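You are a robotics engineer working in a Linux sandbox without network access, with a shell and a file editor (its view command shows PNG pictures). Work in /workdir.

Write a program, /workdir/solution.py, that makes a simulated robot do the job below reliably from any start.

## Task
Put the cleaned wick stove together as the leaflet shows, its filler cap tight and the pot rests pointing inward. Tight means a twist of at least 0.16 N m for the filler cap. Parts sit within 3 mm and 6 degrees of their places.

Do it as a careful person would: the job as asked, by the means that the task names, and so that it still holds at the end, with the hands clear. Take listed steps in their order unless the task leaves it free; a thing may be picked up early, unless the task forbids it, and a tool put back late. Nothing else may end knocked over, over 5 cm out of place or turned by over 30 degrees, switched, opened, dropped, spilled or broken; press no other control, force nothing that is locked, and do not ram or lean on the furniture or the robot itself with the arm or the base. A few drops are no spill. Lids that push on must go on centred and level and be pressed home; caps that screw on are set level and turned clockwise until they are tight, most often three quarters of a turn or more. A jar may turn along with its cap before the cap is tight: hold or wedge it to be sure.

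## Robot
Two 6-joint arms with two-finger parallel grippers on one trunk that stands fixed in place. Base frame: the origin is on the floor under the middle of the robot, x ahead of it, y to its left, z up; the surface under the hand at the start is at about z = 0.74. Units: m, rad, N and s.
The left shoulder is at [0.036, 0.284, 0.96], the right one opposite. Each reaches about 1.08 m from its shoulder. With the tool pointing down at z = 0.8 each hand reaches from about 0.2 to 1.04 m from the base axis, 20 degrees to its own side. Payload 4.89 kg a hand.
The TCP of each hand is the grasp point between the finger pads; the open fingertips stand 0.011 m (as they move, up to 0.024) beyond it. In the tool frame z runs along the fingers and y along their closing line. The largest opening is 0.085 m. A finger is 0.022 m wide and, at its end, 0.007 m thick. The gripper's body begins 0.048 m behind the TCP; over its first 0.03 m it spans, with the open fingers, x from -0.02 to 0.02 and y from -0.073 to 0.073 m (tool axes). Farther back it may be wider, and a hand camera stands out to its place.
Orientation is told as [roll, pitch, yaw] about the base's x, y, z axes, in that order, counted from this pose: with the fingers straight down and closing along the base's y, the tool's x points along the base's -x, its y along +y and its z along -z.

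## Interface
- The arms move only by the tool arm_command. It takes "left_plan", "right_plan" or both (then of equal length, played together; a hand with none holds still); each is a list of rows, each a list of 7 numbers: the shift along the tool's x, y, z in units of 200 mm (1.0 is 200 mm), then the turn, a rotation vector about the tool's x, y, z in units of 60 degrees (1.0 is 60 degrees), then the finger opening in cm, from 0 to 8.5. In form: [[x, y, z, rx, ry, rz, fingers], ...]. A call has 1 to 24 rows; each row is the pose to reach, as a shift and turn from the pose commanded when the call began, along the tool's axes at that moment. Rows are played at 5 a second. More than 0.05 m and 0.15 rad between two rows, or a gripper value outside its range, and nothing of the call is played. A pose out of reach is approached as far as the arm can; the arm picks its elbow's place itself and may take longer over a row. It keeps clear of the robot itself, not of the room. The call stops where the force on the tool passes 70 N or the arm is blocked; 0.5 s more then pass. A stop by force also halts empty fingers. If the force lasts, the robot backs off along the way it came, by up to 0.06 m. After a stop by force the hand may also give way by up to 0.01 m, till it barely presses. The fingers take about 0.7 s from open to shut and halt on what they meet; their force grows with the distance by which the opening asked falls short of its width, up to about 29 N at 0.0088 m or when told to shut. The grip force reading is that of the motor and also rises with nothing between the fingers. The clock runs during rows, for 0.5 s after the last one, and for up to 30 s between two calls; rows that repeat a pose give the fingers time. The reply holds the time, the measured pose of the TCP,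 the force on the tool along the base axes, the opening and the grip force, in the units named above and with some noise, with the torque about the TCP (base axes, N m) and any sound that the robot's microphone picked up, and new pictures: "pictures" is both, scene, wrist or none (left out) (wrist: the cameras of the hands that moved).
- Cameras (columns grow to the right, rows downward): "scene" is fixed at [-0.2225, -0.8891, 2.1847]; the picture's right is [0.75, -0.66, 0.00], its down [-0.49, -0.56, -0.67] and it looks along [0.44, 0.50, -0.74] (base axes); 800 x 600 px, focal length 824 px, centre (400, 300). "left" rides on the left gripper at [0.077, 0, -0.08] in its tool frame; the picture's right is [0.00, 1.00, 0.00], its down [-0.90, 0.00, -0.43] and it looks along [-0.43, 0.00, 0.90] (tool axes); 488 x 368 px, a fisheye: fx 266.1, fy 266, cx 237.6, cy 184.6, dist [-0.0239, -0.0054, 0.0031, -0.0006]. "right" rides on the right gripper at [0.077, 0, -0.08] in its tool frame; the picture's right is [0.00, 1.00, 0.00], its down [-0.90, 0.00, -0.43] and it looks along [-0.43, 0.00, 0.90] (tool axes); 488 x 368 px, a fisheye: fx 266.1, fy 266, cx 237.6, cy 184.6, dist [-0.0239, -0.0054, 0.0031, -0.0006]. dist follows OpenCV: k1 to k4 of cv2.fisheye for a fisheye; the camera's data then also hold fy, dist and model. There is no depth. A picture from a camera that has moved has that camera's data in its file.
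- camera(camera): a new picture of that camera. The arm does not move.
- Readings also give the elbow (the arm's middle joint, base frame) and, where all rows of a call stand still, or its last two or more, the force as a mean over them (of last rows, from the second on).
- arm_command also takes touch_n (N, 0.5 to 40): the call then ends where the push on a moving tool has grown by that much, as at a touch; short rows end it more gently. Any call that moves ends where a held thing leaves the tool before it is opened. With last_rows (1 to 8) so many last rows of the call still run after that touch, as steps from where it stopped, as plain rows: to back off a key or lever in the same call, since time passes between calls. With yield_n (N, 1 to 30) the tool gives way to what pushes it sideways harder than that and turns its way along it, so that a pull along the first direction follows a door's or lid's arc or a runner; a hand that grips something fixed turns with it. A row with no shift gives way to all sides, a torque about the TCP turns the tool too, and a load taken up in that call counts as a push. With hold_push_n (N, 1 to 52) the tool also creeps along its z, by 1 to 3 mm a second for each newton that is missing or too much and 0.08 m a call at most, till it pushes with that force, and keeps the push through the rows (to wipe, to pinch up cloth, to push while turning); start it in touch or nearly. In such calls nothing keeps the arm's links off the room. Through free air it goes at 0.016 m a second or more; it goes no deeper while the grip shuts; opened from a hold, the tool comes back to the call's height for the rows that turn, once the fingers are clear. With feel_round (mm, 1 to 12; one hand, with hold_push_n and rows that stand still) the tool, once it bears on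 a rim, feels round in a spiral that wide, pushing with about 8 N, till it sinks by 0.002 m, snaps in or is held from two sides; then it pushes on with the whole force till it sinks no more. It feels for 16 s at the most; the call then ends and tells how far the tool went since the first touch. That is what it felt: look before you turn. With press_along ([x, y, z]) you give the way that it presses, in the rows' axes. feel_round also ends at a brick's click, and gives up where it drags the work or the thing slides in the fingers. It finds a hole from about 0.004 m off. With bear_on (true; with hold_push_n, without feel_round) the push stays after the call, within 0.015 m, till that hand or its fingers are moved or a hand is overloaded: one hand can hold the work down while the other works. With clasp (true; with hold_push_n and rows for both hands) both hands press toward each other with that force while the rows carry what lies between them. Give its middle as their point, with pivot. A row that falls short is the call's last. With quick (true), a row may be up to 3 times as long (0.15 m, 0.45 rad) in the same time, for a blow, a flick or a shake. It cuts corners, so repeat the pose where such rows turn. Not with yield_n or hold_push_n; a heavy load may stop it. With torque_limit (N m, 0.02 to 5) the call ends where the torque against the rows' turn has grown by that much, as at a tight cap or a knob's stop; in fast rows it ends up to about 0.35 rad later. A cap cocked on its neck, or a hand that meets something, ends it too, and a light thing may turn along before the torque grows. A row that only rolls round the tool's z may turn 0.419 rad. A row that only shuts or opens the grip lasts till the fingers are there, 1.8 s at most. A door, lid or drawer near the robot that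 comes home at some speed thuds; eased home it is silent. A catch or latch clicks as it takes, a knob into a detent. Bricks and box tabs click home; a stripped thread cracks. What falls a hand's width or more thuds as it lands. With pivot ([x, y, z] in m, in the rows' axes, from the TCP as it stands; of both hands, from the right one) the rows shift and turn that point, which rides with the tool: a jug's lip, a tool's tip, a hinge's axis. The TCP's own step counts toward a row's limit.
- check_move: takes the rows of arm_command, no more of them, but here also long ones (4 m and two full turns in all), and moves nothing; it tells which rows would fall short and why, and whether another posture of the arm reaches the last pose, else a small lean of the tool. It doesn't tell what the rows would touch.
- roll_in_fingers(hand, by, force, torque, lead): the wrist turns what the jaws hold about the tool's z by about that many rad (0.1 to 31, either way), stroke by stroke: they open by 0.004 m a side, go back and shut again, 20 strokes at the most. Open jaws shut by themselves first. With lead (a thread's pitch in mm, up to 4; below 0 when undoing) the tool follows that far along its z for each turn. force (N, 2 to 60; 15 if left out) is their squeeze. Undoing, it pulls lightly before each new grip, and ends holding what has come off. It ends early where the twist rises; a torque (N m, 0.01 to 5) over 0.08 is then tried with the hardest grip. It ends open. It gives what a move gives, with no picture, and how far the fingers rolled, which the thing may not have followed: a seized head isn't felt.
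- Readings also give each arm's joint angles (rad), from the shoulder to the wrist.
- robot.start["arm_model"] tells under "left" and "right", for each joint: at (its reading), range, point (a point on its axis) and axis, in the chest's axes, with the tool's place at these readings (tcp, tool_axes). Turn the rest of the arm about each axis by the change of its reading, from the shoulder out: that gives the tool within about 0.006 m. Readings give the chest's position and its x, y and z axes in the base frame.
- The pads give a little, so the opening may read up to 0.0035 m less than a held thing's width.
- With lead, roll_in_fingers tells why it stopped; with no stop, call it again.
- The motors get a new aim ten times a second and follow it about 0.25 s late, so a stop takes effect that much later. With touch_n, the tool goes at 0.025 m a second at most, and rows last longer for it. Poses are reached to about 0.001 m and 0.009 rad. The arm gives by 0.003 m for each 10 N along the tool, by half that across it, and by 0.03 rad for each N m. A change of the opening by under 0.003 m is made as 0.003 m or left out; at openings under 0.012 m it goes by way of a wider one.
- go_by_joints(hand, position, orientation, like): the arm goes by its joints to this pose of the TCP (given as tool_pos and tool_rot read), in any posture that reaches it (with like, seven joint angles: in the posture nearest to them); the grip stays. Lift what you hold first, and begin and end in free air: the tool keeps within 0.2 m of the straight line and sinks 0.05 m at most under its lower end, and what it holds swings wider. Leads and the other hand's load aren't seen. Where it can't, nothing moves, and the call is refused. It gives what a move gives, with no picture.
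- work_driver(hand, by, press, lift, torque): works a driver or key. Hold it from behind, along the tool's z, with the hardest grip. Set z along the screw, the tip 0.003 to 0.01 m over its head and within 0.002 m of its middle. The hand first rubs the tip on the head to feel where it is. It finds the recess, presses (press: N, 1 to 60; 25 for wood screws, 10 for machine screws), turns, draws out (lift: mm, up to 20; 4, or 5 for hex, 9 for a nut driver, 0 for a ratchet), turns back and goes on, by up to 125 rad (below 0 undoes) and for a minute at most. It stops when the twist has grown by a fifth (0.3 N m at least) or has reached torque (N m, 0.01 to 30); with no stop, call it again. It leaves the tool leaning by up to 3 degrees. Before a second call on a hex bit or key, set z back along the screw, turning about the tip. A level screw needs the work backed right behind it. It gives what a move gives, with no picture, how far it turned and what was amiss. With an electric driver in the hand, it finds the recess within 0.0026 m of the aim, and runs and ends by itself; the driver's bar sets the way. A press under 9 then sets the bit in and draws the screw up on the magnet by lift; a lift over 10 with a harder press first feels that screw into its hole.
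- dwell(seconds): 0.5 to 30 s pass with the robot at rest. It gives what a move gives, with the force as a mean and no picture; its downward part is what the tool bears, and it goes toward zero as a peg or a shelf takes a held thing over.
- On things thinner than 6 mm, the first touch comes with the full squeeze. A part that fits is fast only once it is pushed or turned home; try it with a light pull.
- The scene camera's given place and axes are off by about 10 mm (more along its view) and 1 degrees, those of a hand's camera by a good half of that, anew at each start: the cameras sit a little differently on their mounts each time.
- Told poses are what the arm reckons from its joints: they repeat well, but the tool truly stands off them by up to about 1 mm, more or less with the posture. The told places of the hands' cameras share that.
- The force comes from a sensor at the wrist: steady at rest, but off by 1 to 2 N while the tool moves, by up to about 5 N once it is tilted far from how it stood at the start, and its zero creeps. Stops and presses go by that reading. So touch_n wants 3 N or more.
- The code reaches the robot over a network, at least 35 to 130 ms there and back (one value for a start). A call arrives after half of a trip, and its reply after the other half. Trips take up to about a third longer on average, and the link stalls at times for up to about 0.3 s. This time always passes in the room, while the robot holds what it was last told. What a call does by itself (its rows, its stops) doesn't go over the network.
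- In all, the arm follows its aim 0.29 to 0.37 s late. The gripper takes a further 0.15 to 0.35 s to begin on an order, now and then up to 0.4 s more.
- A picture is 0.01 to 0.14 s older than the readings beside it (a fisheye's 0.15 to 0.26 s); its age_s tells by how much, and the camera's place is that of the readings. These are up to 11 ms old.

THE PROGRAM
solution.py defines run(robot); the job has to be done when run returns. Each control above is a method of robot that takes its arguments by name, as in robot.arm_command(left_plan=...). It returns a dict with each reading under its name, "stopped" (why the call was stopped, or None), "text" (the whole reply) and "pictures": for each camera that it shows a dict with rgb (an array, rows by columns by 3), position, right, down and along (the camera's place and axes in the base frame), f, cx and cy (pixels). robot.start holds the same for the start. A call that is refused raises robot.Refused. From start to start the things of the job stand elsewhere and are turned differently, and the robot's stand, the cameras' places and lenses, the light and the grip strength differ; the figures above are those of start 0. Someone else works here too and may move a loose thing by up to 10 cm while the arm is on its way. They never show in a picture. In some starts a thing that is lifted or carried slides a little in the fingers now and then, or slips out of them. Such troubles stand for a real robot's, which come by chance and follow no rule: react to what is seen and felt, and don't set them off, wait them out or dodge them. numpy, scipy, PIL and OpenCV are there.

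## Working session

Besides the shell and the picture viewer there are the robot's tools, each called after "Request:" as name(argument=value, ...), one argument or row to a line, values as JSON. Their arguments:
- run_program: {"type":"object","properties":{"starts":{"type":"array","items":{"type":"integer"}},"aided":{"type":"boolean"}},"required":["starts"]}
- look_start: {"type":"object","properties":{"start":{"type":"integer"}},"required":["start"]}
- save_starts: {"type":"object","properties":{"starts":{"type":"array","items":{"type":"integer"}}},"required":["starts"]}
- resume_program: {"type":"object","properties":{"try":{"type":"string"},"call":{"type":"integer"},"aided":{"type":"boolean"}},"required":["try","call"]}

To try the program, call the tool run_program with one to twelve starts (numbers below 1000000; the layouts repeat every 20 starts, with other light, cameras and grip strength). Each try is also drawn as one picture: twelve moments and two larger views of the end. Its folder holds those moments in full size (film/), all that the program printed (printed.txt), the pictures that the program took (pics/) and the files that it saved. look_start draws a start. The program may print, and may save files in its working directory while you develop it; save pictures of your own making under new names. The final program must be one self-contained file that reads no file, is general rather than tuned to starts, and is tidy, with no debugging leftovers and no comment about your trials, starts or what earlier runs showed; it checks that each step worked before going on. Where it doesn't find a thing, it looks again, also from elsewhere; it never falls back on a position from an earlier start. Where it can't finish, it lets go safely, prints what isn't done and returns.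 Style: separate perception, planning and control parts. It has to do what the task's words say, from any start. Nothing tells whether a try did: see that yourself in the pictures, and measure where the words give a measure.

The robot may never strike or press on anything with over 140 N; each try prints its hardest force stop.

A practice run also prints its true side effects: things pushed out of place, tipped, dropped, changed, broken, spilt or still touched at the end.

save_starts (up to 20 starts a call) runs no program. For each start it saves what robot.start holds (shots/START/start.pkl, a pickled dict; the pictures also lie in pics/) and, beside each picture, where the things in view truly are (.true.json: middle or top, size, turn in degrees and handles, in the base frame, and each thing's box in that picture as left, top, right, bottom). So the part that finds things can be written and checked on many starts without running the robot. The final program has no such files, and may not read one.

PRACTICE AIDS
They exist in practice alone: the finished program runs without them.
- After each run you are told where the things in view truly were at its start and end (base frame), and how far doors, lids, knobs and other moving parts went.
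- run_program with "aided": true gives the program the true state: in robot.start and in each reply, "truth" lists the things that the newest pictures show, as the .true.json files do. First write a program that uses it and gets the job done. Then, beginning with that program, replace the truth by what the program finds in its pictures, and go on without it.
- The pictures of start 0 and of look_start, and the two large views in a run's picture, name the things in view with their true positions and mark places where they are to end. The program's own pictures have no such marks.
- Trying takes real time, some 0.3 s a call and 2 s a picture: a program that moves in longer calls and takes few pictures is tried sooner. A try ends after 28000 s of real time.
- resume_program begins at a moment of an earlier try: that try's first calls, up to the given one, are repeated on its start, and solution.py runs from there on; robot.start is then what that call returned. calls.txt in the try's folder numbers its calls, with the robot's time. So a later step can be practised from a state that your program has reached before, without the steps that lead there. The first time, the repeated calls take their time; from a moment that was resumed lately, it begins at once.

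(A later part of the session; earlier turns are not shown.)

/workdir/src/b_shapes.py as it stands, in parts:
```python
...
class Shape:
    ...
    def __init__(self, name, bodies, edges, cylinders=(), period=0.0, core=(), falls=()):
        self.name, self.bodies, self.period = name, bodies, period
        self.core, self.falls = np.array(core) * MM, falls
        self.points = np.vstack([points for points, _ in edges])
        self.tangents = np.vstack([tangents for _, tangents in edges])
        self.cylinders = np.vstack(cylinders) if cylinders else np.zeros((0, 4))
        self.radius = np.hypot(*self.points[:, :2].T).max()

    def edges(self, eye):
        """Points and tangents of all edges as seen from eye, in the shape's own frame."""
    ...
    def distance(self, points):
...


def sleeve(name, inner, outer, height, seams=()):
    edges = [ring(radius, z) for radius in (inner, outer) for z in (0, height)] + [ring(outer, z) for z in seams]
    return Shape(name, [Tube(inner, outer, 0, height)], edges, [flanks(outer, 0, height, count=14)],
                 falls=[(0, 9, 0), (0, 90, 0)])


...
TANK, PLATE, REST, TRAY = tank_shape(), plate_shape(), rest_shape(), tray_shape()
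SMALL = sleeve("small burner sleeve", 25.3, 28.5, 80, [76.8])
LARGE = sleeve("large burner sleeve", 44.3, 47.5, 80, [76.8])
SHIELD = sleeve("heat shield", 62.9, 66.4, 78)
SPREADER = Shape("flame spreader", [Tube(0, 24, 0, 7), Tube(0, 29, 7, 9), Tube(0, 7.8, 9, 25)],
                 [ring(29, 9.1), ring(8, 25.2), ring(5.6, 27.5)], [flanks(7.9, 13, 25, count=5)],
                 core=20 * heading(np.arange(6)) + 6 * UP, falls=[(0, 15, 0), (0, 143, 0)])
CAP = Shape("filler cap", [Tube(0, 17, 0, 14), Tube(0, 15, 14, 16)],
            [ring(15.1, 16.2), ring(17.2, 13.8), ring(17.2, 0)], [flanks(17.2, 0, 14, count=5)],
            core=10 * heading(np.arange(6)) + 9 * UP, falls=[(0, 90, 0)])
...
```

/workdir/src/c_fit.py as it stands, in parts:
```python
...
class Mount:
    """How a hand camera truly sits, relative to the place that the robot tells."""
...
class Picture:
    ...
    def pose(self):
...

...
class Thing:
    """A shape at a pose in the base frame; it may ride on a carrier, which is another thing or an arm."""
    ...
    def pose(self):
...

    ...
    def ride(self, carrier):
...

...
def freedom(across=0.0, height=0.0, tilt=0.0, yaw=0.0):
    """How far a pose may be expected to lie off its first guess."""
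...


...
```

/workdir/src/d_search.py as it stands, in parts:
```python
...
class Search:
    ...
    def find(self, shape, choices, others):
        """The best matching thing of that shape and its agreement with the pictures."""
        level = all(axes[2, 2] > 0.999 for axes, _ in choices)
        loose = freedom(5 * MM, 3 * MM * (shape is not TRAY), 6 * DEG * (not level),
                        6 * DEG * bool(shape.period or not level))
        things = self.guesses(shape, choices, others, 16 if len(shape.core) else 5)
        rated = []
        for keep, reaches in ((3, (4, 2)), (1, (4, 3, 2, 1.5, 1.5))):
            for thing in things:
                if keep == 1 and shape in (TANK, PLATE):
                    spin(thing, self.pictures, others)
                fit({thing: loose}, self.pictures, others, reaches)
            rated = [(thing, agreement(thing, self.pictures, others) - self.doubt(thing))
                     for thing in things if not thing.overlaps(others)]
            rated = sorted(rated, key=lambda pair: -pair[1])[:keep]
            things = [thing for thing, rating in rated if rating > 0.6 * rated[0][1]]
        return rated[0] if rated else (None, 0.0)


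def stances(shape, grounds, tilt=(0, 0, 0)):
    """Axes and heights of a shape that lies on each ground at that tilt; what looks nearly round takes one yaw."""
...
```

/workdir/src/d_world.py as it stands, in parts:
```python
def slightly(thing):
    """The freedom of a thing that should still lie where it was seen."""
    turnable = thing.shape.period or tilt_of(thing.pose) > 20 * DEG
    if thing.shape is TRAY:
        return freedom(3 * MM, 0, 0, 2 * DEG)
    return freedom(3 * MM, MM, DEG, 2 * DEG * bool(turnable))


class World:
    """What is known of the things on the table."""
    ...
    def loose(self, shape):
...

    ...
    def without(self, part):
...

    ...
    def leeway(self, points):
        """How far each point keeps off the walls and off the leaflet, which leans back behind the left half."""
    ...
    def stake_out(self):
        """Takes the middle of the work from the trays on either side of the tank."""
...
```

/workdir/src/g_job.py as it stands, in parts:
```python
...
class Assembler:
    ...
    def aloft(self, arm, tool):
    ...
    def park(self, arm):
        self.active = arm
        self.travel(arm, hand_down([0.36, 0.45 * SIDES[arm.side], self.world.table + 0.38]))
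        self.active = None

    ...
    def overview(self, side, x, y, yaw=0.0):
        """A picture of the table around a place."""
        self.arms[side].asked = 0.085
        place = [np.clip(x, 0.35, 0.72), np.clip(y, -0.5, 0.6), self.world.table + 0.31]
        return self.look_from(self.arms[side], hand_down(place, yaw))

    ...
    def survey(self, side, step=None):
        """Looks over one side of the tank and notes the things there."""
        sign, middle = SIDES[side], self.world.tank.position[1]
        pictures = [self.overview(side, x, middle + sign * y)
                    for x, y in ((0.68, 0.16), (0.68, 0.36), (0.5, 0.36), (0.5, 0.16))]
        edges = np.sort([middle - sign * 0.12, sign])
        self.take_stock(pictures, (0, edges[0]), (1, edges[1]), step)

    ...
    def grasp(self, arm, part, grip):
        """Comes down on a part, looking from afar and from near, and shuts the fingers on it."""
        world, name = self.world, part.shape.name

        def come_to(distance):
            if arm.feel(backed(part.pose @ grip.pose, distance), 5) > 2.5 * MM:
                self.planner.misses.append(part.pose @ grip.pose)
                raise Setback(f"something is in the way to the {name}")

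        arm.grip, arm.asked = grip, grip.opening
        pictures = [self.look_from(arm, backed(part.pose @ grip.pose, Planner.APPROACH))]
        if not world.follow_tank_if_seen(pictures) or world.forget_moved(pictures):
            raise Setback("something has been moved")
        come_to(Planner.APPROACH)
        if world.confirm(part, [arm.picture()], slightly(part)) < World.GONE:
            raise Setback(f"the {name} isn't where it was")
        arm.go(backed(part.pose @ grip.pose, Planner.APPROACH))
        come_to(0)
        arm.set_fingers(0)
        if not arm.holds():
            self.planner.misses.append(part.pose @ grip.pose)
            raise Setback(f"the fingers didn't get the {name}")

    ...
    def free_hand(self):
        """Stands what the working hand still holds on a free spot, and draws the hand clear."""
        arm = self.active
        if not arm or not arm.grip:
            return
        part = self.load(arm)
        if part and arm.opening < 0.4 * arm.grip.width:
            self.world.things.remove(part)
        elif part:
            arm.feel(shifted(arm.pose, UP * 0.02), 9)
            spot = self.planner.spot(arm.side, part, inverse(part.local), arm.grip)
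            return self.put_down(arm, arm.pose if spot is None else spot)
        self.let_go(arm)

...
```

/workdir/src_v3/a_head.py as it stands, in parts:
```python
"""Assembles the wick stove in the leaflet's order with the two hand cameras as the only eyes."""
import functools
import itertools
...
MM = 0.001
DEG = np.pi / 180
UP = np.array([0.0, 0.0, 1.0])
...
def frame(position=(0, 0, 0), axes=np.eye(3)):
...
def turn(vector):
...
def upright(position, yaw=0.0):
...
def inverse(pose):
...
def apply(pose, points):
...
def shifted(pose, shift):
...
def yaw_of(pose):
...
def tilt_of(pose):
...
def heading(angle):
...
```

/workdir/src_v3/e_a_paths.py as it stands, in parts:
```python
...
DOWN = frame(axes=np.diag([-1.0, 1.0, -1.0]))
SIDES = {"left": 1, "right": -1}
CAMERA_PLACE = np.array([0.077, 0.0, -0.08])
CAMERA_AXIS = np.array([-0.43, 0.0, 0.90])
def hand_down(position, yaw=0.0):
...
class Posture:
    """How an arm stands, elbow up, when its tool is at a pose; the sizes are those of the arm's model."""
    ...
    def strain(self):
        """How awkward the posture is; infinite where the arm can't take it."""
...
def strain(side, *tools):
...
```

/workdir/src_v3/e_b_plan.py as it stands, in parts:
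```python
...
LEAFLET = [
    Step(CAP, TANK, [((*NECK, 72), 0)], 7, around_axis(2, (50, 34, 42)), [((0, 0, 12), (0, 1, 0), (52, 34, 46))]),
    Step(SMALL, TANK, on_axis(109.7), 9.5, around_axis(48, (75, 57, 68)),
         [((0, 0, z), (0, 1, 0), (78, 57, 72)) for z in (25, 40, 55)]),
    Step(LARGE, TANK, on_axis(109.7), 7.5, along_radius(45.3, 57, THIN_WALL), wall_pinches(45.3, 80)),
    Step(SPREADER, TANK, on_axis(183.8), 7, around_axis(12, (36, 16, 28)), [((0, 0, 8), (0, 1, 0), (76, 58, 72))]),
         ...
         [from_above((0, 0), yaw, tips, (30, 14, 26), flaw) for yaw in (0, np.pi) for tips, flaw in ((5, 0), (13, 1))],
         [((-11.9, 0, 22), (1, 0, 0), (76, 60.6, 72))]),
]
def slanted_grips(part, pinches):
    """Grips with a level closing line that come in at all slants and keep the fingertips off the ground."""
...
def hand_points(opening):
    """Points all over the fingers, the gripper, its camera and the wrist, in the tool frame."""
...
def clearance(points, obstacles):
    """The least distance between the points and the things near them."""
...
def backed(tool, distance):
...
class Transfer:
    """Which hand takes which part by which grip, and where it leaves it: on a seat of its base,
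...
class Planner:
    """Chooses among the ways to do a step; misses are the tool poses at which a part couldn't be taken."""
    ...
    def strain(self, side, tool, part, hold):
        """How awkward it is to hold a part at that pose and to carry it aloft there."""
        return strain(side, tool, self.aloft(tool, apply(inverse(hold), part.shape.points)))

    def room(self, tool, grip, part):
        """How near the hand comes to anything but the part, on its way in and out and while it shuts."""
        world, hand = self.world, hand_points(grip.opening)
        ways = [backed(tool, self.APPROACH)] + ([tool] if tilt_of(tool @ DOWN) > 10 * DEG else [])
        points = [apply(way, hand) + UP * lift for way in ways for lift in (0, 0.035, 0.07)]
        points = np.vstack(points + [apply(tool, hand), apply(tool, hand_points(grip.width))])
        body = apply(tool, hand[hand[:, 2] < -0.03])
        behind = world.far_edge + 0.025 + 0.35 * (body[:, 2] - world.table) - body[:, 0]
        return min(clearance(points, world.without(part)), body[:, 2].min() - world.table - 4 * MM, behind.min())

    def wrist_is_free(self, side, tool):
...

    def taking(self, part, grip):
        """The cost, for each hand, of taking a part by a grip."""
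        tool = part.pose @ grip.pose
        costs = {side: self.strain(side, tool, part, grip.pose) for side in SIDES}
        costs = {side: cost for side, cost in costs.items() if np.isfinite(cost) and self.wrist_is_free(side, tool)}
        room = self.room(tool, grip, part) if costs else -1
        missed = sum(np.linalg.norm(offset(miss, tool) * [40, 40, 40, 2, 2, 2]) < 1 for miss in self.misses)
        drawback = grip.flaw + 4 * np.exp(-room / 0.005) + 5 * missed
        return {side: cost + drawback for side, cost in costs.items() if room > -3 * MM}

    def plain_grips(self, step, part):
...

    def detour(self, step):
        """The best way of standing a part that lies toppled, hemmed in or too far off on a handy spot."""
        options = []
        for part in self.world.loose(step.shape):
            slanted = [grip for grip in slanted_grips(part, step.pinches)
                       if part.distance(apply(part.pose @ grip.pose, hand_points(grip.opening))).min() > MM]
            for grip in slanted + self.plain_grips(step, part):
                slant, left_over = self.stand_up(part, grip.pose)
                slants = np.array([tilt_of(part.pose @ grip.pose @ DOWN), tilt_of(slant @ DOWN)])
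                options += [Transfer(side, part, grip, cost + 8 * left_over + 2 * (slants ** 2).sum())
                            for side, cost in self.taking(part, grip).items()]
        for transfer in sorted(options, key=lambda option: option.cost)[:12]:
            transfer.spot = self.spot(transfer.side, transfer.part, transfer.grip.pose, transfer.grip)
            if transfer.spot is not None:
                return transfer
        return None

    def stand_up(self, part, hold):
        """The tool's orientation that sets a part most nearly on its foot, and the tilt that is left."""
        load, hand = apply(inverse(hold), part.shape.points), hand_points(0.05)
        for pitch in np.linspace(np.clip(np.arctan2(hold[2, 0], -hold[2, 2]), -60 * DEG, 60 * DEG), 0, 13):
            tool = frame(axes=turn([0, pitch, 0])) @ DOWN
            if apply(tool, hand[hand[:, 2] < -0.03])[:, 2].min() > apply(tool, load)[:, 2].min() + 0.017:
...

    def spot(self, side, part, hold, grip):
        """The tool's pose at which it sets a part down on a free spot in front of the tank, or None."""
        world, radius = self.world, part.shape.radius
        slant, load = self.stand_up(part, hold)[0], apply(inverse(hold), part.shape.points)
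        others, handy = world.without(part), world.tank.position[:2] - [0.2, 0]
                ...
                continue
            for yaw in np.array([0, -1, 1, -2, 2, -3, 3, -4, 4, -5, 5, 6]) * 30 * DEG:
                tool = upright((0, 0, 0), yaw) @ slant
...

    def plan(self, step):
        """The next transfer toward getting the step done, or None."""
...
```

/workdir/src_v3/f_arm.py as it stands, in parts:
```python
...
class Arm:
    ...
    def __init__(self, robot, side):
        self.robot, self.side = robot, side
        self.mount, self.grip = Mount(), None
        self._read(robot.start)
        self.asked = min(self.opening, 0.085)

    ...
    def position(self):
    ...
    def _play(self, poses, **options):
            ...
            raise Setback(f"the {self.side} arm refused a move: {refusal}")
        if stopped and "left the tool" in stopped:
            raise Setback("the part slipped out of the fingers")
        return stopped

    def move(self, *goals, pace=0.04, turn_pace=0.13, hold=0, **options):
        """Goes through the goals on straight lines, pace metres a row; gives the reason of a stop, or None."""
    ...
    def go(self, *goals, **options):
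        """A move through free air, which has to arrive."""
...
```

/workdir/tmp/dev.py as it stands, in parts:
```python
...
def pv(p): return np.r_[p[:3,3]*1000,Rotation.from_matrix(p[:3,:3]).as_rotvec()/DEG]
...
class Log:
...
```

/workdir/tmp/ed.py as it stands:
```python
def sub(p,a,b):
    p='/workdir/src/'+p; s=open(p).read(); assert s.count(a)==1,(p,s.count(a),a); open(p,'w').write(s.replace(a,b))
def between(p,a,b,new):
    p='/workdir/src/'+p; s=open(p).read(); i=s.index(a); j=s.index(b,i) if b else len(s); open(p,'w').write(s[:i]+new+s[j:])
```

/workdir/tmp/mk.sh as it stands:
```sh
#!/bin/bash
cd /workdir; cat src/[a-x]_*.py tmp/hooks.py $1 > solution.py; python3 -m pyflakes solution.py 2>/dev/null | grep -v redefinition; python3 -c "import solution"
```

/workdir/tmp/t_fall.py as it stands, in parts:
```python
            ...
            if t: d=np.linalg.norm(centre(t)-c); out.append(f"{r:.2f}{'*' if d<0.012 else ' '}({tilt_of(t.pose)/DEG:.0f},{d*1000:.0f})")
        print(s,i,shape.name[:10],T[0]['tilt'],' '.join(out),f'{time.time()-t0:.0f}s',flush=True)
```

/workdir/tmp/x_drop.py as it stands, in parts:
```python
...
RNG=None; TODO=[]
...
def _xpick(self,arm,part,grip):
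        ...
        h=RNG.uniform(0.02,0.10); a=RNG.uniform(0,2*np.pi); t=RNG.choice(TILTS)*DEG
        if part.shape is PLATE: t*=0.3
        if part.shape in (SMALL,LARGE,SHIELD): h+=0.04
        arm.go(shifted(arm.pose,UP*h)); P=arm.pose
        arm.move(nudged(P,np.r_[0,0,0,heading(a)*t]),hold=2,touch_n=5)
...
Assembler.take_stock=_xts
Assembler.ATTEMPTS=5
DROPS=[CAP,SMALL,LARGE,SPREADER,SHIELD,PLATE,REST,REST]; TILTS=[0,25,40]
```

```bash
cd /workdir; python3 - <<'E'
exec(open('tmp/ed.py').read())
sub('b_shapes.py','falls=[(0, 9, 0), (0, 90, 0)])','falls=[(0, tilt, 0) for tilt in (9, 80, 90, 100)])')
sub('d_search.py','6 * DEG * (not level),','3 * DEG * (not level),')
sub('d_world.py','''    turnable = thing.shape.period or tilt_of(thing.pose) > 20 * DEG
    if thing.shape is TRAY:
        return freedom(3 * MM, 0, 0, 2 * DEG)
    return freedom(3 * MM, MM, DEG, 2 * DEG * bool(turnable))''','''    if thing.shape is TRAY:
        return freedom(3 * MM, 0, 0, 2 * DEG)
    if tilt_of(thing.pose) > 5 * DEG:
        return freedom(3 * MM, 2 * MM, 2 * DEG, 2 * DEG)
    return freedom(3 * MM, MM, DEG, 2 * DEG * bool(thing.shape.period))''')
sub('e_a_paths.py','''CAMERA_PLACE =''','''PARKING = {"left": (0.36, 0.45), "right": (0.36, -0.45)}
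CAMERA_PLACE =''')
sub('g_job.py','hand_down([0.36, 0.45 * SIDES[arm.side], self.world.table + 0.38])','hand_down([*PARKING[arm.side], self.world.table + 0.38])')
sub('e_b_plan.py','''         [((-11.9, 0, 22), (1, 0, 0), (76, 60.6, 72))]),''','''         [((-11.9, 0, 22), (1, 0, 0), (76, 60.6, 72)), ((0, 0, 13), (0, 1, 0), (30, 14, 26))]
         + [((x, 0, 13), (0, 0, 1), (40, 26, 36)) for x in (-8, 0, 8)]),''')
sub('e_b_plan.py','''        return strain(side, tool, self.aloft(tool, apply(inverse(hold), part.shape.points)))''',
'''        above = backed(tool, self.APPROACH)
        return strain(side, tool, above, self.aloft(above, apply(inverse(hold), part.shape.points)))''')
between('e_b_plan.py','''        behind = world.far_edge''','''    def taking''','''        return min(clearance(points, world.without(part)), world.leeway(body).min(),
                   body[:, 2].min() - world.table - 4 * MM)

    def arm_is_free(self, side, tool):
        """Whether the wrist and the forearm keep off the things, the room and the other, parked hand."""
        world = self.world
        joints = np.vstack([Posture(side, pose).joints for pose in (tool, backed(tool, self.APPROACH))])
        other = next(place for name, place in PARKING.items() if name != side)
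        return (joints[:, 2].min() > world.table + 0.1 and clearance(joints, world.things) > 0.07
                and world.leeway(joints).min() > 0.05 and np.linalg.norm(joints[:, :2] - other, axis=1).min() > 0.2)

''')
sub('e_b_plan.py','np.isfinite(cost) and self.wrist_is_free(side, tool)','np.isfinite(cost) and self.arm_is_free(side, tool)')
sub('e_b_plan.py','and self.wrist_is_free(side, tool)\n','and self.arm_is_free(side, tool)\n')
sub('e_b_plan.py','''        drawback = grip.flaw + 4 * np.exp(-room / 0.005) + 5 * missed
''','''        drawback = grip.flaw + (4 + 8 * tilt_of(tool @ DOWN)) * np.exp(-room / 0.005) + 5 * missed
''')
between('e_b_plan.py','''                slant, left_over = self.stand_up''','''        for transfer in sorted(options''','''                slant = self.stand_up(part, grip.pose)
                left_over = tilt_of(slant @ inverse(grip.pose))
                effort = (2 * tilt_of(part.pose @ grip.pose @ DOWN) ** 2 + 2 * tilt_of(slant @ DOWN) ** 2
                          + 2.5 * left_over + 5 * (1 - np.exp(-left_over / (15 * DEG))))
                options += [Transfer(side, part, grip, cost + effort) for side, cost in self.taking(part, grip).items()]
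''')
between('e_b_plan.py','''        """The tool's orientation that sets a part most''','''    def spot''','''        """The tool's orientation, with a level closing line, that sets a part most nearly on its foot."""
        load, hand = apply(inverse(hold), part.shape.points), hand_points(0.05)
        wanted = np.arctan2(hold[2, 0], -hold[2, 2]) if abs(hold[2, 1]) < 0.7 else 0.0
        for pitch in np.linspace(np.clip(wanted, -60 * DEG, 60 * DEG), 0, 25):
            tool = frame(axes=turn([0, pitch, 0])) @ DOWN
            if apply(tool, hand[hand[:, 2] < -0.03])[:, 2].min() > apply(tool, load)[:, 2].min() + 0.017:
                break
        return tool

''')
sub('e_b_plan.py','self.stand_up(part, hold)[0]','self.stand_up(part, hold)')
sub('f_arm.py','''        self.mount, self.grip = Mount(), None
''','''        self.mount, self.grip, self.slipped = Mount(), None, False
''')
sub('f_arm.py','''        if stopped and "left the tool" in stopped:
''','''        if stopped and "left the tool" in stopped:
            self.slipped = True
''')
sub('g_job.py','arm.grip, arm.asked = grip, grip.opening','arm.grip, arm.asked, arm.slipped = grip, grip.opening, False')
sub('g_job.py','if part and arm.opening < 0.4 * arm.grip.width:','if part and (arm.slipped or arm.opening < 0.4 * arm.grip.width):')
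sub('g_job.py','''        place = [np.clip(x, 0.35, 0.72), np.clip(y, -0.5, 0.6), self.world.table + 0.31]
''','''        leftmost = self.world.middle[1] + 0.36 if self.world.tank else 0.25
        place = [np.clip(x, 0.35, 0.72), np.clip(y, -0.5, leftmost), self.world.table + 0.31]
''')
sub('g_job.py','((0.68, 0.16), (0.68, 0.36), (0.5, 0.36), (0.5, 0.16))','((0.68, 0.16), (0.68, 0.34), (0.5, 0.34), (0.5, 0.16))')
E
cat > tmp/t_det.py <<'E'
from dev import *
import time
rng=np.random.default_rng(int(sys.argv[1]))
step=[s for s in LEAFLET if s.shape.name.startswith(sys.argv[2])][0]; shape=step.shape
tilts=eval(sys.argv[3]); res=[]
for s in (40,41,43,47):
    L=Log(21,s); base=L[21].things
    for k in range(int(sys.argv[4])):
        W=World(); W.things=[Thing(t.shape,t.pose) for t in base]; W.tank=W.things[0]; W.table=W.tank.position[2]; W.stake_out()
        done=LEAFLET[:LEAFLET.index(step)]
        for st in done:
            t=W.loose(st.shape)[0]; t.pose=W.tank.pose@st.seats[0]; t.ride(W.tank)
        own=W.loose(shape); p0=own[rng.integers(len(own))].position
        W.things=[t for t in W.things if t not in own]
        while True:
            st=stances(shape,[0.744],tilts[rng.integers(len(tilts))]); ax,h=st[rng.integers(len(st))]
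            part=Thing(shape,frame(np.r_[p0[:2]+rng.normal(0,0.035,2),h],ax))
            if clearance(part.outline,W.things)>0.3*MM: break
        W.things.append(part); Pl=Planner(W); out=[]; t0=time.time(); P0=pv(part.pose)[:2]-W.middle[:2]*1000
        for n in range(4):
            tr=Pl.plan(step)
            if not tr: out.append('NONE'); break
            if tr.spot is None: out.append(f'direct {tr.side[0]} {tr.cost:.1f}'); break
            room=Pl.room(part.pose@tr.grip.pose,tr.grip,part); sl=tilt_of(part.pose@tr.grip.pose@DOWN)/DEG
            part.pose=tr.spot@inverse(tr.grip.pose); tl=tilt_of(part.pose)
            out.append(f'[{tr.side[0]} w{tr.grip.width*1000:.0f} c{tr.cost:.1f} rm{room*1000:.0f} {sl:.0f}/{tilt_of(tr.spot@DOWN)/DEG:.0f} t{tl/DEG:.0f}]')
            if tl<(60 if shape is SPREADER else 25)*DEG: part.pose=upright(np.r_[part.position[:2],W.table],yaw_of(part.pose))
        print(s,P0.round(),' '.join(out),f'{time.time()-t0:.0f}s',flush=True)
E
cd tmp; (python3 t_det.py 0 pot "[(90,0,0),(-90,0,0)]" 7 > o1.txt 2>&1 & python3 t_det.py 1 pot "[(180,0,0),(0,90,0)]" 2 > o2.txt 2>&1;  python3 t_fall.py 21 45,41 >> o2.txt; wait); cat o1.txt o2.txt
```

```text
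40 [ 34. 207.] [l w61 c9.1 rm7 0/35 t55] [r w61 c5.2 rm41 0/37 t18] direct r 1.2 1s
40 [106. 251.] [l w61 c2.9 rm22 30/60 t0] direct l 0.0 1s
40 [-69. 195.] [l w26 c9.6 rm13 0/0 t90] [r w26 c9.0 rm42 0/0 t90] [r w26 c9.0 rm42 0/0 t90] [r w26 c9.0 rm42 0/0 t90] 4s
40 [ 58. 198.] [l w26 c10.7 rm6 0/0 t90] [r w26 c9.0 rm42 0/0 t90] [r w26 c9.0 rm42 0/0 t90] [r w26 c9.0 rm42 0/0 t90] 4s
40 [ 19. 215.] [l w61 c2.9 rm28 30/60 t0] direct l 0.0 1s
40 [  7. 230.] [l w61 c3.2 rm28 30/60 t0] direct l 0.0 1s
40 [-17. 247.] [l w61 c3.1 rm17 30/60 t0] direct l 0.0 1s
41 [ 72. 264.] [l w61 c7.6 rm16 15/38 t38] [l w61 c0.7 rm16 15/23 t0] direct l 0.3 1s
41 [-42. 214.] [l w61 c3.3 rm17 30/60 t0] direct l 0.1 1s
41 [-23. 255.] [l w61 c3.7 rm17 30/60 t0] direct l 0.1 1s
41 [-76. 232.] [l w61 c4.0 rm10 30/60 t0] direct l 0.1 1s
41 [-100.  272.] [l w61 c5.0 rm8 30/60 t0] direct l 0.1 1s
41 [ 36. 202.] [l w26 c9.6 rm9 0/0 t90] [l w61 c4.9 rm9 60/30 t0] direct l 0.3 2s
41 [107. 116.] [l w61 c12.9 rm-1 30/60 t0] direct l 0.1 1s
43 [-68. 198.] [l w26 c15.7 rm-0 15/0 t90] [l w26 c8.9 rm47 0/0 t90] [l w26 c8.9 rm47 0/0 t90] [l w26 c8.9 rm47 0/0 t90] 4s
43 [117. 226.] [l w61 c8.9 rm4 15/60 t15] direct l 0.0 1s
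43 [ 39. 201.] [l w26 c9.6 rm9 0/0 t90] [l w26 c8.9 rm45 0/0 t90] [l w26 c8.9 rm45 0/0 t90] [l w26 c8.9 rm45 0/0 t90] 3s
43 [ 96. 205.] [l w26 c11.6 rm2 0/0 t90] [l w26 c8.9 rm45 0/0 t90] [l w26 c8.9 rm45 0/0 t90] [l w26 c8.9 rm45 0/0 t90] 3s
43 [ 55. 205.] [l w61 c7.8 rm11 15/38 t38] [l w61 c0.9 rm46 0/37 t0] direct r 1.8 1s
43 [104. 209.] [l w26 c9.3 rm13 0/0 t90] [l w26 c8.9 rm44 0/0 t90] [l w26 c8.9 rm44 0/0 t90] [l w26 c8.9 rm44 0/0 t90] 3s
43 [-102.  183.] [l w26 c12.0 rm1 0/0 t90] [l w26 c8.9 rm44 0/0 t90] [l w26 c8.9 rm44 0/0 t90] [l w26 c8.9 rm44 0/0 t90] 3s
47 [-45. 207.] [l w61 c3.1 rm17 30/60 t0] direct l 0.1 1s
47 [  5. 209.] [l w61 c3.3 rm25 30/60 t0] direct l 0.0 1s
47 [ 70. 183.] [l w26 c9.6 rm10 0/0 t90] [l w61 c4.5 rm10 60/30 t0] direct r 0.5 2s
47 [121. 204.] [l w61 c14.4 rm-2 0/60 t30] direct l 0.1 1s
47 [-88. 219.] [l w26 c9.4 rm11 0/0 t90] [l w26 c8.9 rm50 0/0 t90] [l w26 c8.9 rm50 0/0 t90] [l w26 c8.9 rm50 0/0 t90] 3s
47 [-60. 185.] [l w26 c9.2 rm20 0/0 t90] [l w61 c4.5 rm10 60/30 t0] direct r 0.5 2s
47 [-39. 235.] [l w61 c7.7 rm14 15/38 t38] [l w61 c0.9 rm52 0/38 t0] direct l 0.6 1s
40 [-54. 182.] [l w14 c3.1 rm21 30/60 t0] direct r 1.2 1s
40 [ 77. 226.] [l w61 c11.6 rm22 30/55 t95] [l w26 c8.9 rm43 5/0 t90] [r w26 c9.0 rm41 0/0 t90] [r w26 c9.0 rm41 0/0 t90] 3s
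41 [ 76. 240.] [l w14 c11.7 rm31 30/60 t90] [l w14 c3.0 rm22 60/30 t0] direct l 0.1 1s
41 [ -9. 129.] [l w61 c18.4 rm-0 15/58 t107] [l w61 c6.4 rm17 60/38 t10] direct l 0.3 2s
43 [ 17. 206.] [l w14 c6.8 rm15 30/38 t23] direct l 0.1 1s
43 [ 32. 221.] [l w14 c11.3 rm37 30/38 t112] [l w14 c9.1 rm57 0/38 t75] [l w14 c7.1 rm53 0/38 t38] [l w14 c1.4 rm48 0/36 t2] 2s
47 [-67. 205.] [l w14 c8.0 rm11 15/38 t38] [l w14 c1.4 rm54 0/36 t2] direct l 0.1 2s
47 [ 65. 188.] [l w26 c9.7 rm12 15/0 t90] [r w14 c3.0 rm25 33/60 t0] direct l 0.1 2s
45 52 large burn 79 0.23 (0,17) 0.26 (9,17) 0.55*(78,1) 0.41 (84,199) 0.53*(102,1) 5s
45 105 heat shiel 90 0.15 (0,27) 0.19 (6,125) 0.35 (83,78) 0.66*(90,1) 0.36 (99,79) 5s
41 39 small burn 90 0.23 (0,15) 0.20 (8,152) 0.58*(90,2) 0.58*(90,1) 0.57*(92,1) 4s
41 122 pot rest 90 0.32 (0,246) 0.34 (12,241) 0.27 (12,200) 0.35*(92,5) 0.57*(92,4) 0.42 (91,287) 0.39 (172,280) 6s
41 150 pot rest 90 0.31 (0,276) 0.31 (13,274) 0.33 (13,273) 0.42*(90,2) 0.60*(89,2) 0.25 (84,32) 0.36 (179,266) 5s
41 155 pot rest 90 0.30 (0,12) 0.35*(17,9) 0.35*(17,8) 0.54*(100,3) 0.43*(101,6) 0.33 (91,233) 0.49*(168,8) 6s
```

```bash
cd /workdir; python3 - <<'E'
exec(open('tmp/ed.py').read())
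sub('a_head.py','import functools','import copy\nimport functools')
sub('b_shapes.py','''        self.radius = np.hypot(*self.points[:, :2].T).max()
''','''        self.radius = np.hypot(*self.points[:, :2].T).max()
        self.tipping = np.arctan2(self.points[:, 1].max(), self.points[:, 2].mean())
''')
between('e_b_plan.py','''    def detour(self''','''    def stand_up''','''    def regrips(self, part):
        """The ways of taking a part to stand it up, or else to lay it on its side where that can be done."""
        step = next(step for step in LEAFLET if step.shape is part.shape)
        slanted = [grip for grip in slanted_grips(part, step.pinches)
                   if part.distance(apply(part.pose @ grip.pose, hand_points(grip.opening))).min() > MM]
        for grip in slanted + self.plain_grips(step, part):
            slant = self.stand_up(part, grip.pose)
            tilt = tilt_of(slant @ inverse(grip.pose))
            effort = 2 * tilt_of(part.pose @ grip.pose @ DOWN) ** 2 + 2 * tilt_of(slant @ DOWN) ** 2
            effort += 4 * tilt / part.shape.tipping if tilt < 0.9 * part.shape.tipping else 9 + 6 * abs(tilt - np.pi / 2)
            for side, cost in self.taking(part, grip).items():
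                yield Transfer(side, part, grip, cost + effort)

    def detour(self, step):
        """The best way of bringing a part that lies toppled, hemmed in or too far off to a handy spot."""
        options = [transfer for part in self.world.loose(step.shape) for transfer in self.regrips(part)]
        for transfer in sorted(options, key=lambda option: option.cost)[:12]:
            transfer.spot = self.spot(transfer.side, transfer.part, transfer.grip.pose, transfer.grip)
            if transfer.spot is not None:
                return transfer
        return None

    def outlook(self, part, pose):
        """What it would cost to stand a part up from that pose."""
        if tilt_of(pose) < part.shape.tipping:
            return 0.0
        world, moved = copy.copy(self.world), Thing(part.shape, pose)
        world.things = world.without(part) + [moved]
        return min((transfer.cost for transfer in Planner(world).regrips(moved)), default=np.inf)

''')
between('e_b_plan.py','''            for yaw in np.array([0, -1, 1''','''    def plan(self''','''            tools = []
            for yaw in np.array([0, -1, 1, -2, 2, -3, 3, -4, 4, -5, 5, 6]) * 30 * DEG:
                tool = upright((0, 0, 0), yaw) @ slant
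                points = apply(tool, load)
                tool = shifted(tool, np.r_[place - points[:, :2].mean(0), world.table - points[:, 2].min()])
                if (np.isfinite(self.strain(side, tool, part, hold)) and self.arm_is_free(side, tool)
                        and clearance(apply(tool, load), others) > 0.008 and self.room(tool, grip, part) > 0.012):
                    tools.append(tool)
            if tools:
                return min(tools, key=lambda tool: self.outlook(part, tool @ inverse(hold)))
        return None

''')
E
cd tmp; sed -i 's/if tl<(60 if shape is SPREADER else 25)\*DEG/if tl<shape.tipping/' t_det.py; (python3 t_det.py 0 pot "[(90,0,0),(-90,0,0)]" 7 > o1.txt 2>&1 & (python3 t_det.py 1 pot "[(180,0,0),(0,90,0)]" 2; python3 t_det.py 1 small "[(0,90,0)]" 3;  python3 t_det.py 1 large "[(0,90,0)]" 3 ) > o2.txt 2>&1; wait; python3 t_det.py 1 heat "[(0,90,0)]" 2 >> o1.txt 2>&1 & (python3 t_det.py 1 flame "[(0,143,0)]" 1; python3 t_det.py 1 fill "[(0,90,0)]" 1) >> o2.txt 2>&1; wait); cat o1.txt o2.txt
```

```text
40 [ 34. 207.] [l w61 c13.6 rm6 30/35 t85] [l w26 c9.0 rm35 5/0 t90] [l w61 c2.9 rm19 30/60 t0] direct l 0.2 13s
40 [106. 251.] [l w61 c2.9 rm22 30/60 t0] direct l 0.0 1s
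40 [-69. 195.] [l w26 c9.7 rm13 0/0 t90] [l w61 c2.9 rm19 30/60 t0] direct l 0.2 8s
40 [ 58. 198.] [l w26 c10.7 rm6 0/0 t90] [l w61 c2.9 rm19 30/60 t0] direct l 0.2 8s
40 [ 19. 215.] [l w61 c2.9 rm28 30/60 t0] direct l 0.0 1s
40 [  7. 230.] [l w61 c3.2 rm28 30/60 t0] direct l 0.0 1s
40 [-17. 247.] [l w61 c3.1 rm17 30/60 t0] direct l 0.0 1s
41 [ 72. 264.] [l w26 c10.2 rm7 0/0 t90] [r w61 c2.8 rm23 30/60 t0] direct l 0.3 12s
41 [-42. 214.] [l w61 c3.3 rm17 30/60 t0] direct l 0.1 1s
41 [-23. 255.] [l w61 c3.7 rm17 30/60 t0] direct l 0.1 1s
41 [-76. 232.] [l w61 c4.0 rm10 30/60 t0] direct l 0.1 1s
41 [-100.  272.] [l w61 c5.0 rm8 30/60 t0] direct l 0.1 1s
41 [ 36. 202.] [l w26 c9.6 rm9 0/0 t90] [r w61 c2.8 rm23 30/60 t0] direct l 0.1 12s
41 [107. 116.] [l w61 c12.2 rm-1 15/60 t15] direct l 0.1 1s
43 [-68. 198.] [l w26 c15.8 rm-0 15/0 t90] [r w61 c3.2 rm17 33/60 t0] direct l 1.2 7s
43 [117. 226.] [l w61 c7.8 rm4 15/60 t15] direct l 0.0 1s
43 [ 39. 201.] [l w26 c9.7 rm9 0/0 t90] [r w61 c2.9 rm22 30/60 t0] direct l 1.2 7s
43 [ 96. 205.] [l w26 c11.7 rm2 0/0 t90] [r w61 c2.9 rm22 30/60 t0] direct l 1.2 7s
43 [ 55. 205.] [l w26 c9.2 rm27 0/0 t90] [r w61 c2.8 rm23 30/60 t0] direct r 0.1 7s
43 [104. 209.] [l w26 c9.3 rm13 0/0 t90] [r w61 c2.8 rm23 30/60 t0] direct r 0.1 7s
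43 [-102.  183.] [l w26 c12.0 rm1 0/0 t90] [l w61 c3.1 rm17 30/60 t0] direct l 0.0 7s
47 [-45. 207.] [l w61 c3.1 rm17 30/60 t0] direct l 0.1 1s
47 [  5. 209.] [l w61 c3.3 rm25 30/60 t0] direct l 0.0 1s
47 [ 70. 183.] [l w26 c9.7 rm10 0/0 t90] [l w61 c2.8 rm23 30/60 t0] direct l 0.1 11s
47 [121. 204.] [l w61 c14.6 rm-2 15/60 t15] direct l 0.1 1s
47 [-88. 219.] [l w26 c9.5 rm11 0/0 t90] [l w61 c2.8 rm23 30/60 t0] direct l 0.1 11s
47 [-60. 185.] [l w26 c9.3 rm20 0/0 t90] [l w61 c2.8 rm23 30/60 t0] direct l 0.1 11s
47 [-39. 235.] [l w26 c9.0 rm32 0/0 t90] [l w61 c2.8 rm23 30/60 t0] direct l 0.0 8s
40 [  77. -356.] [r w5 c3.1 rm17 60/30 t0] direct r 0.0 1s
40 [   2. -336.] NONE 0s
41 [  29. -346.] [r w5 c3.2 rm43 60/30 t0] direct l 0.0 1s
41 [  60. -356.] [r w5 c3.3 rm27 60/30 t0] direct l 0.0 1s
43 [  37. -381.] [r w5 c2.8 rm42 60/30 t0] direct l 0.0 1s
43 [  44. -375.] [r w5 c13.9 rm46 60/60 t90] [l w5 c2.8 rm70 60/30 t0] direct l 0.0 2s
47 [  13. -372.] [r w5 c3.4 rm15 60/30 t0] direct l 0.0 1s
47 [  31. -318.] [l w5 c14.0 rm67 60/60 t90] [l w5 c2.8 rm70 60/30 t0] direct l 0.0 2s
40 [-54. 182.] [l w14 c3.1 rm21 30/60 t0] direct r 1.2 1s
40 [ 77. 226.] [l w61 c12.0 rm22 30/55 t95] [l w26 c9.0 rm43 5/0 t90] [l w61 c2.8 rm23 30/60 t0] direct l 0.0 10s
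41 [ 76. 240.] [l w14 c11.8 rm31 30/60 t90] [l w14 c2.9 rm22 60/30 t0] direct l 0.1 4s
41 [ -9. 129.] [l w61 c19.6 rm-0 15/58 t107] [l w61 c5.3 rm17 60/38 t10] direct l 0.3 3s
43 [ 17. 206.] [l w14 c6.2 rm15 15/60 t15] direct l 0.7 1s
43 [ 32. 221.] [l w61 c12.1 rm25 30/55 t95] [l w26 c9.0 rm47 5/0 t90] [l w61 c2.8 rm23 30/60 t0] direct l 0.0 10s
47 [-67. 205.] [l w26 c9.4 rm13 0/0 t90] [l w14 c2.8 rm32 30/60 t0] direct r 0.5 12s
47 [ 65. 188.] [l w14 c9.0 rm3 15/60 t15] direct r 0.5 1s
40 [-100. -186.] [r w57 c4.6 rm13 30/42 t18] direct r 0.0 2s
40 [ -68. -196.] [l w57 c4.6 rm8 30/60 t0] direct r 0.0 1s
40 [ -62. -232.] [r w57 c13.0 rm-2 15/55 t20] direct r 0.0 1s
41 [ -86. -221.] [r w57 c4.1 rm10 30/60 t0] direct l 0.0 1s
41 [-108. -213.] [l w57 c4.4 rm8 30/60 t0] direct l 0.0 1s
41 [ -73. -197.] [r w57 c3.6 rm12 30/60 t0] direct l 0.0 1s
43 [-102. -259.] [l w57 c4.6 rm8 30/60 t0] direct l 0.0 1s
43 [-108. -204.] [r w57 c5.8 rm5 30/60 t0] direct l 0.0 1s
43 [-102. -171.] [r w57 c4.6 rm8 45/45 t0] direct l 0.0 1s
47 [-125. -194.] [l w57 c6.7 rm7 15/60 t15] direct l 0.0 1s
47 [ -71. -185.] [r w57 c6.0 rm7 30/42 t18] direct l 0.0 2s
47 [-117. -254.] [r w57 c4.9 rm8 30/52 t8] direct l 0.0 1s
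40 [  80. -212.] NONE 0s
40 [   6. -192.] [l w5 c4.6 rm12 60/30 t0] direct r 0.0 1s
40 [  33. -203.] [r w5 c19.0 rm4 60/60 t90] [r w5 c2.8 rm39 60/30 t0] direct r 0.0 1s
41 [  24. -232.] [r w5 c3.4 rm45 60/30 t0] direct l 0.0 1s
41 [  46. -238.] [l w5 c14.0 rm22 60/60 t90] [l w5 c2.8 rm32 60/30 t0] direct l 0.0 2s
41 [  59. -215.] [r w5 c20.5 rm-2 60/30 t0] direct l 0.0 1s
43 [  68. -190.] [l w5 c3.5 rm28 60/30 t0] direct l 0.0 1s
43 [  19. -196.] [r w5 c20.2 rm-2 60/30 t0] direct l 0.0 1s
43 [  30. -191.] [r w5 c20.3 rm-2 60/30 t0] direct l 0.0 1s
47 [  90. -258.] [r w5 c31.6 rm-2 60/60 t90] [r w5 c13.6 rm51 60/60 t90] [r w5 c13.6 rm51 60/60 t90] [r w5 c13.6 rm51 60/60 t90] 1s
47 [  42. -217.] NONE 0s
47 [  70. -252.] NONE 0s
40 [-189. -245.] [l w58 c6.2 rm33 30/60 t53] direct r 0.0 1s
41 [-240. -214.] [r w58 c6.2 rm32 30/60 t53] direct l 0.0 1s
43 [-282. -208.] [r w58 c6.1 rm24 60/35 t48] direct l 0.0 1s
47 [ -67. -264.] [l w58 c6.2 rm25 30/60 t53] direct l 0.0 1s
40 [ -58. -400.] [r w34 c3.0 rm18 30/60 t0] direct r 0.0 1s
41 [ -92. -368.] [r w34 c5.1 rm9 0/38 t53] direct l 0.0 1s
43 [ -80. -397.] [l w34 c3.4 rm13 30/60 t0] direct l 0.0 1s
47 [ -79. -440.] [r w34 c9.8 rm-1 0/60 t30] direct l 0.0 1s
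```

```bash
cd /workdir; python3 - <<'E'
s=open('tmp/x_drop.py').read()
s=s.replace("        if part.shape is PLATE: t*=0.3\n","        if part.shape is PLATE: t*=0.3\n        if part.shape is REST: a=arm.yaw+np.pi*RNG.integers(2); t=38*DEG\n")
s=s.replace("arm.go(shifted(arm.pose,UP*h)); P=arm.pose","arm.go(shifted(arm.pose,UP*h)); arm.move(shifted(arm.pose,heading(RNG.uniform(0,6.3))*0.025),touch_n=4); P=arm.pose")
s=s.replace("DROPS=[CAP,SMALL,LARGE,SPREADER,SHIELD,PLATE,REST,REST]; TILTS=[0,25,40]","DROPS=[CAP,SMALL,LARGE,SPREADER,SHIELD,PLATE,REST,REST]; TILTS=[10,25,40]")
s=s.replace("ATTEMPTS=5","ATTEMPTS=7")
open('tmp/x_drop.py','w').write(s)
E
tmp/mk.sh tmp/x_drop.py
```

```text
(no output)
```

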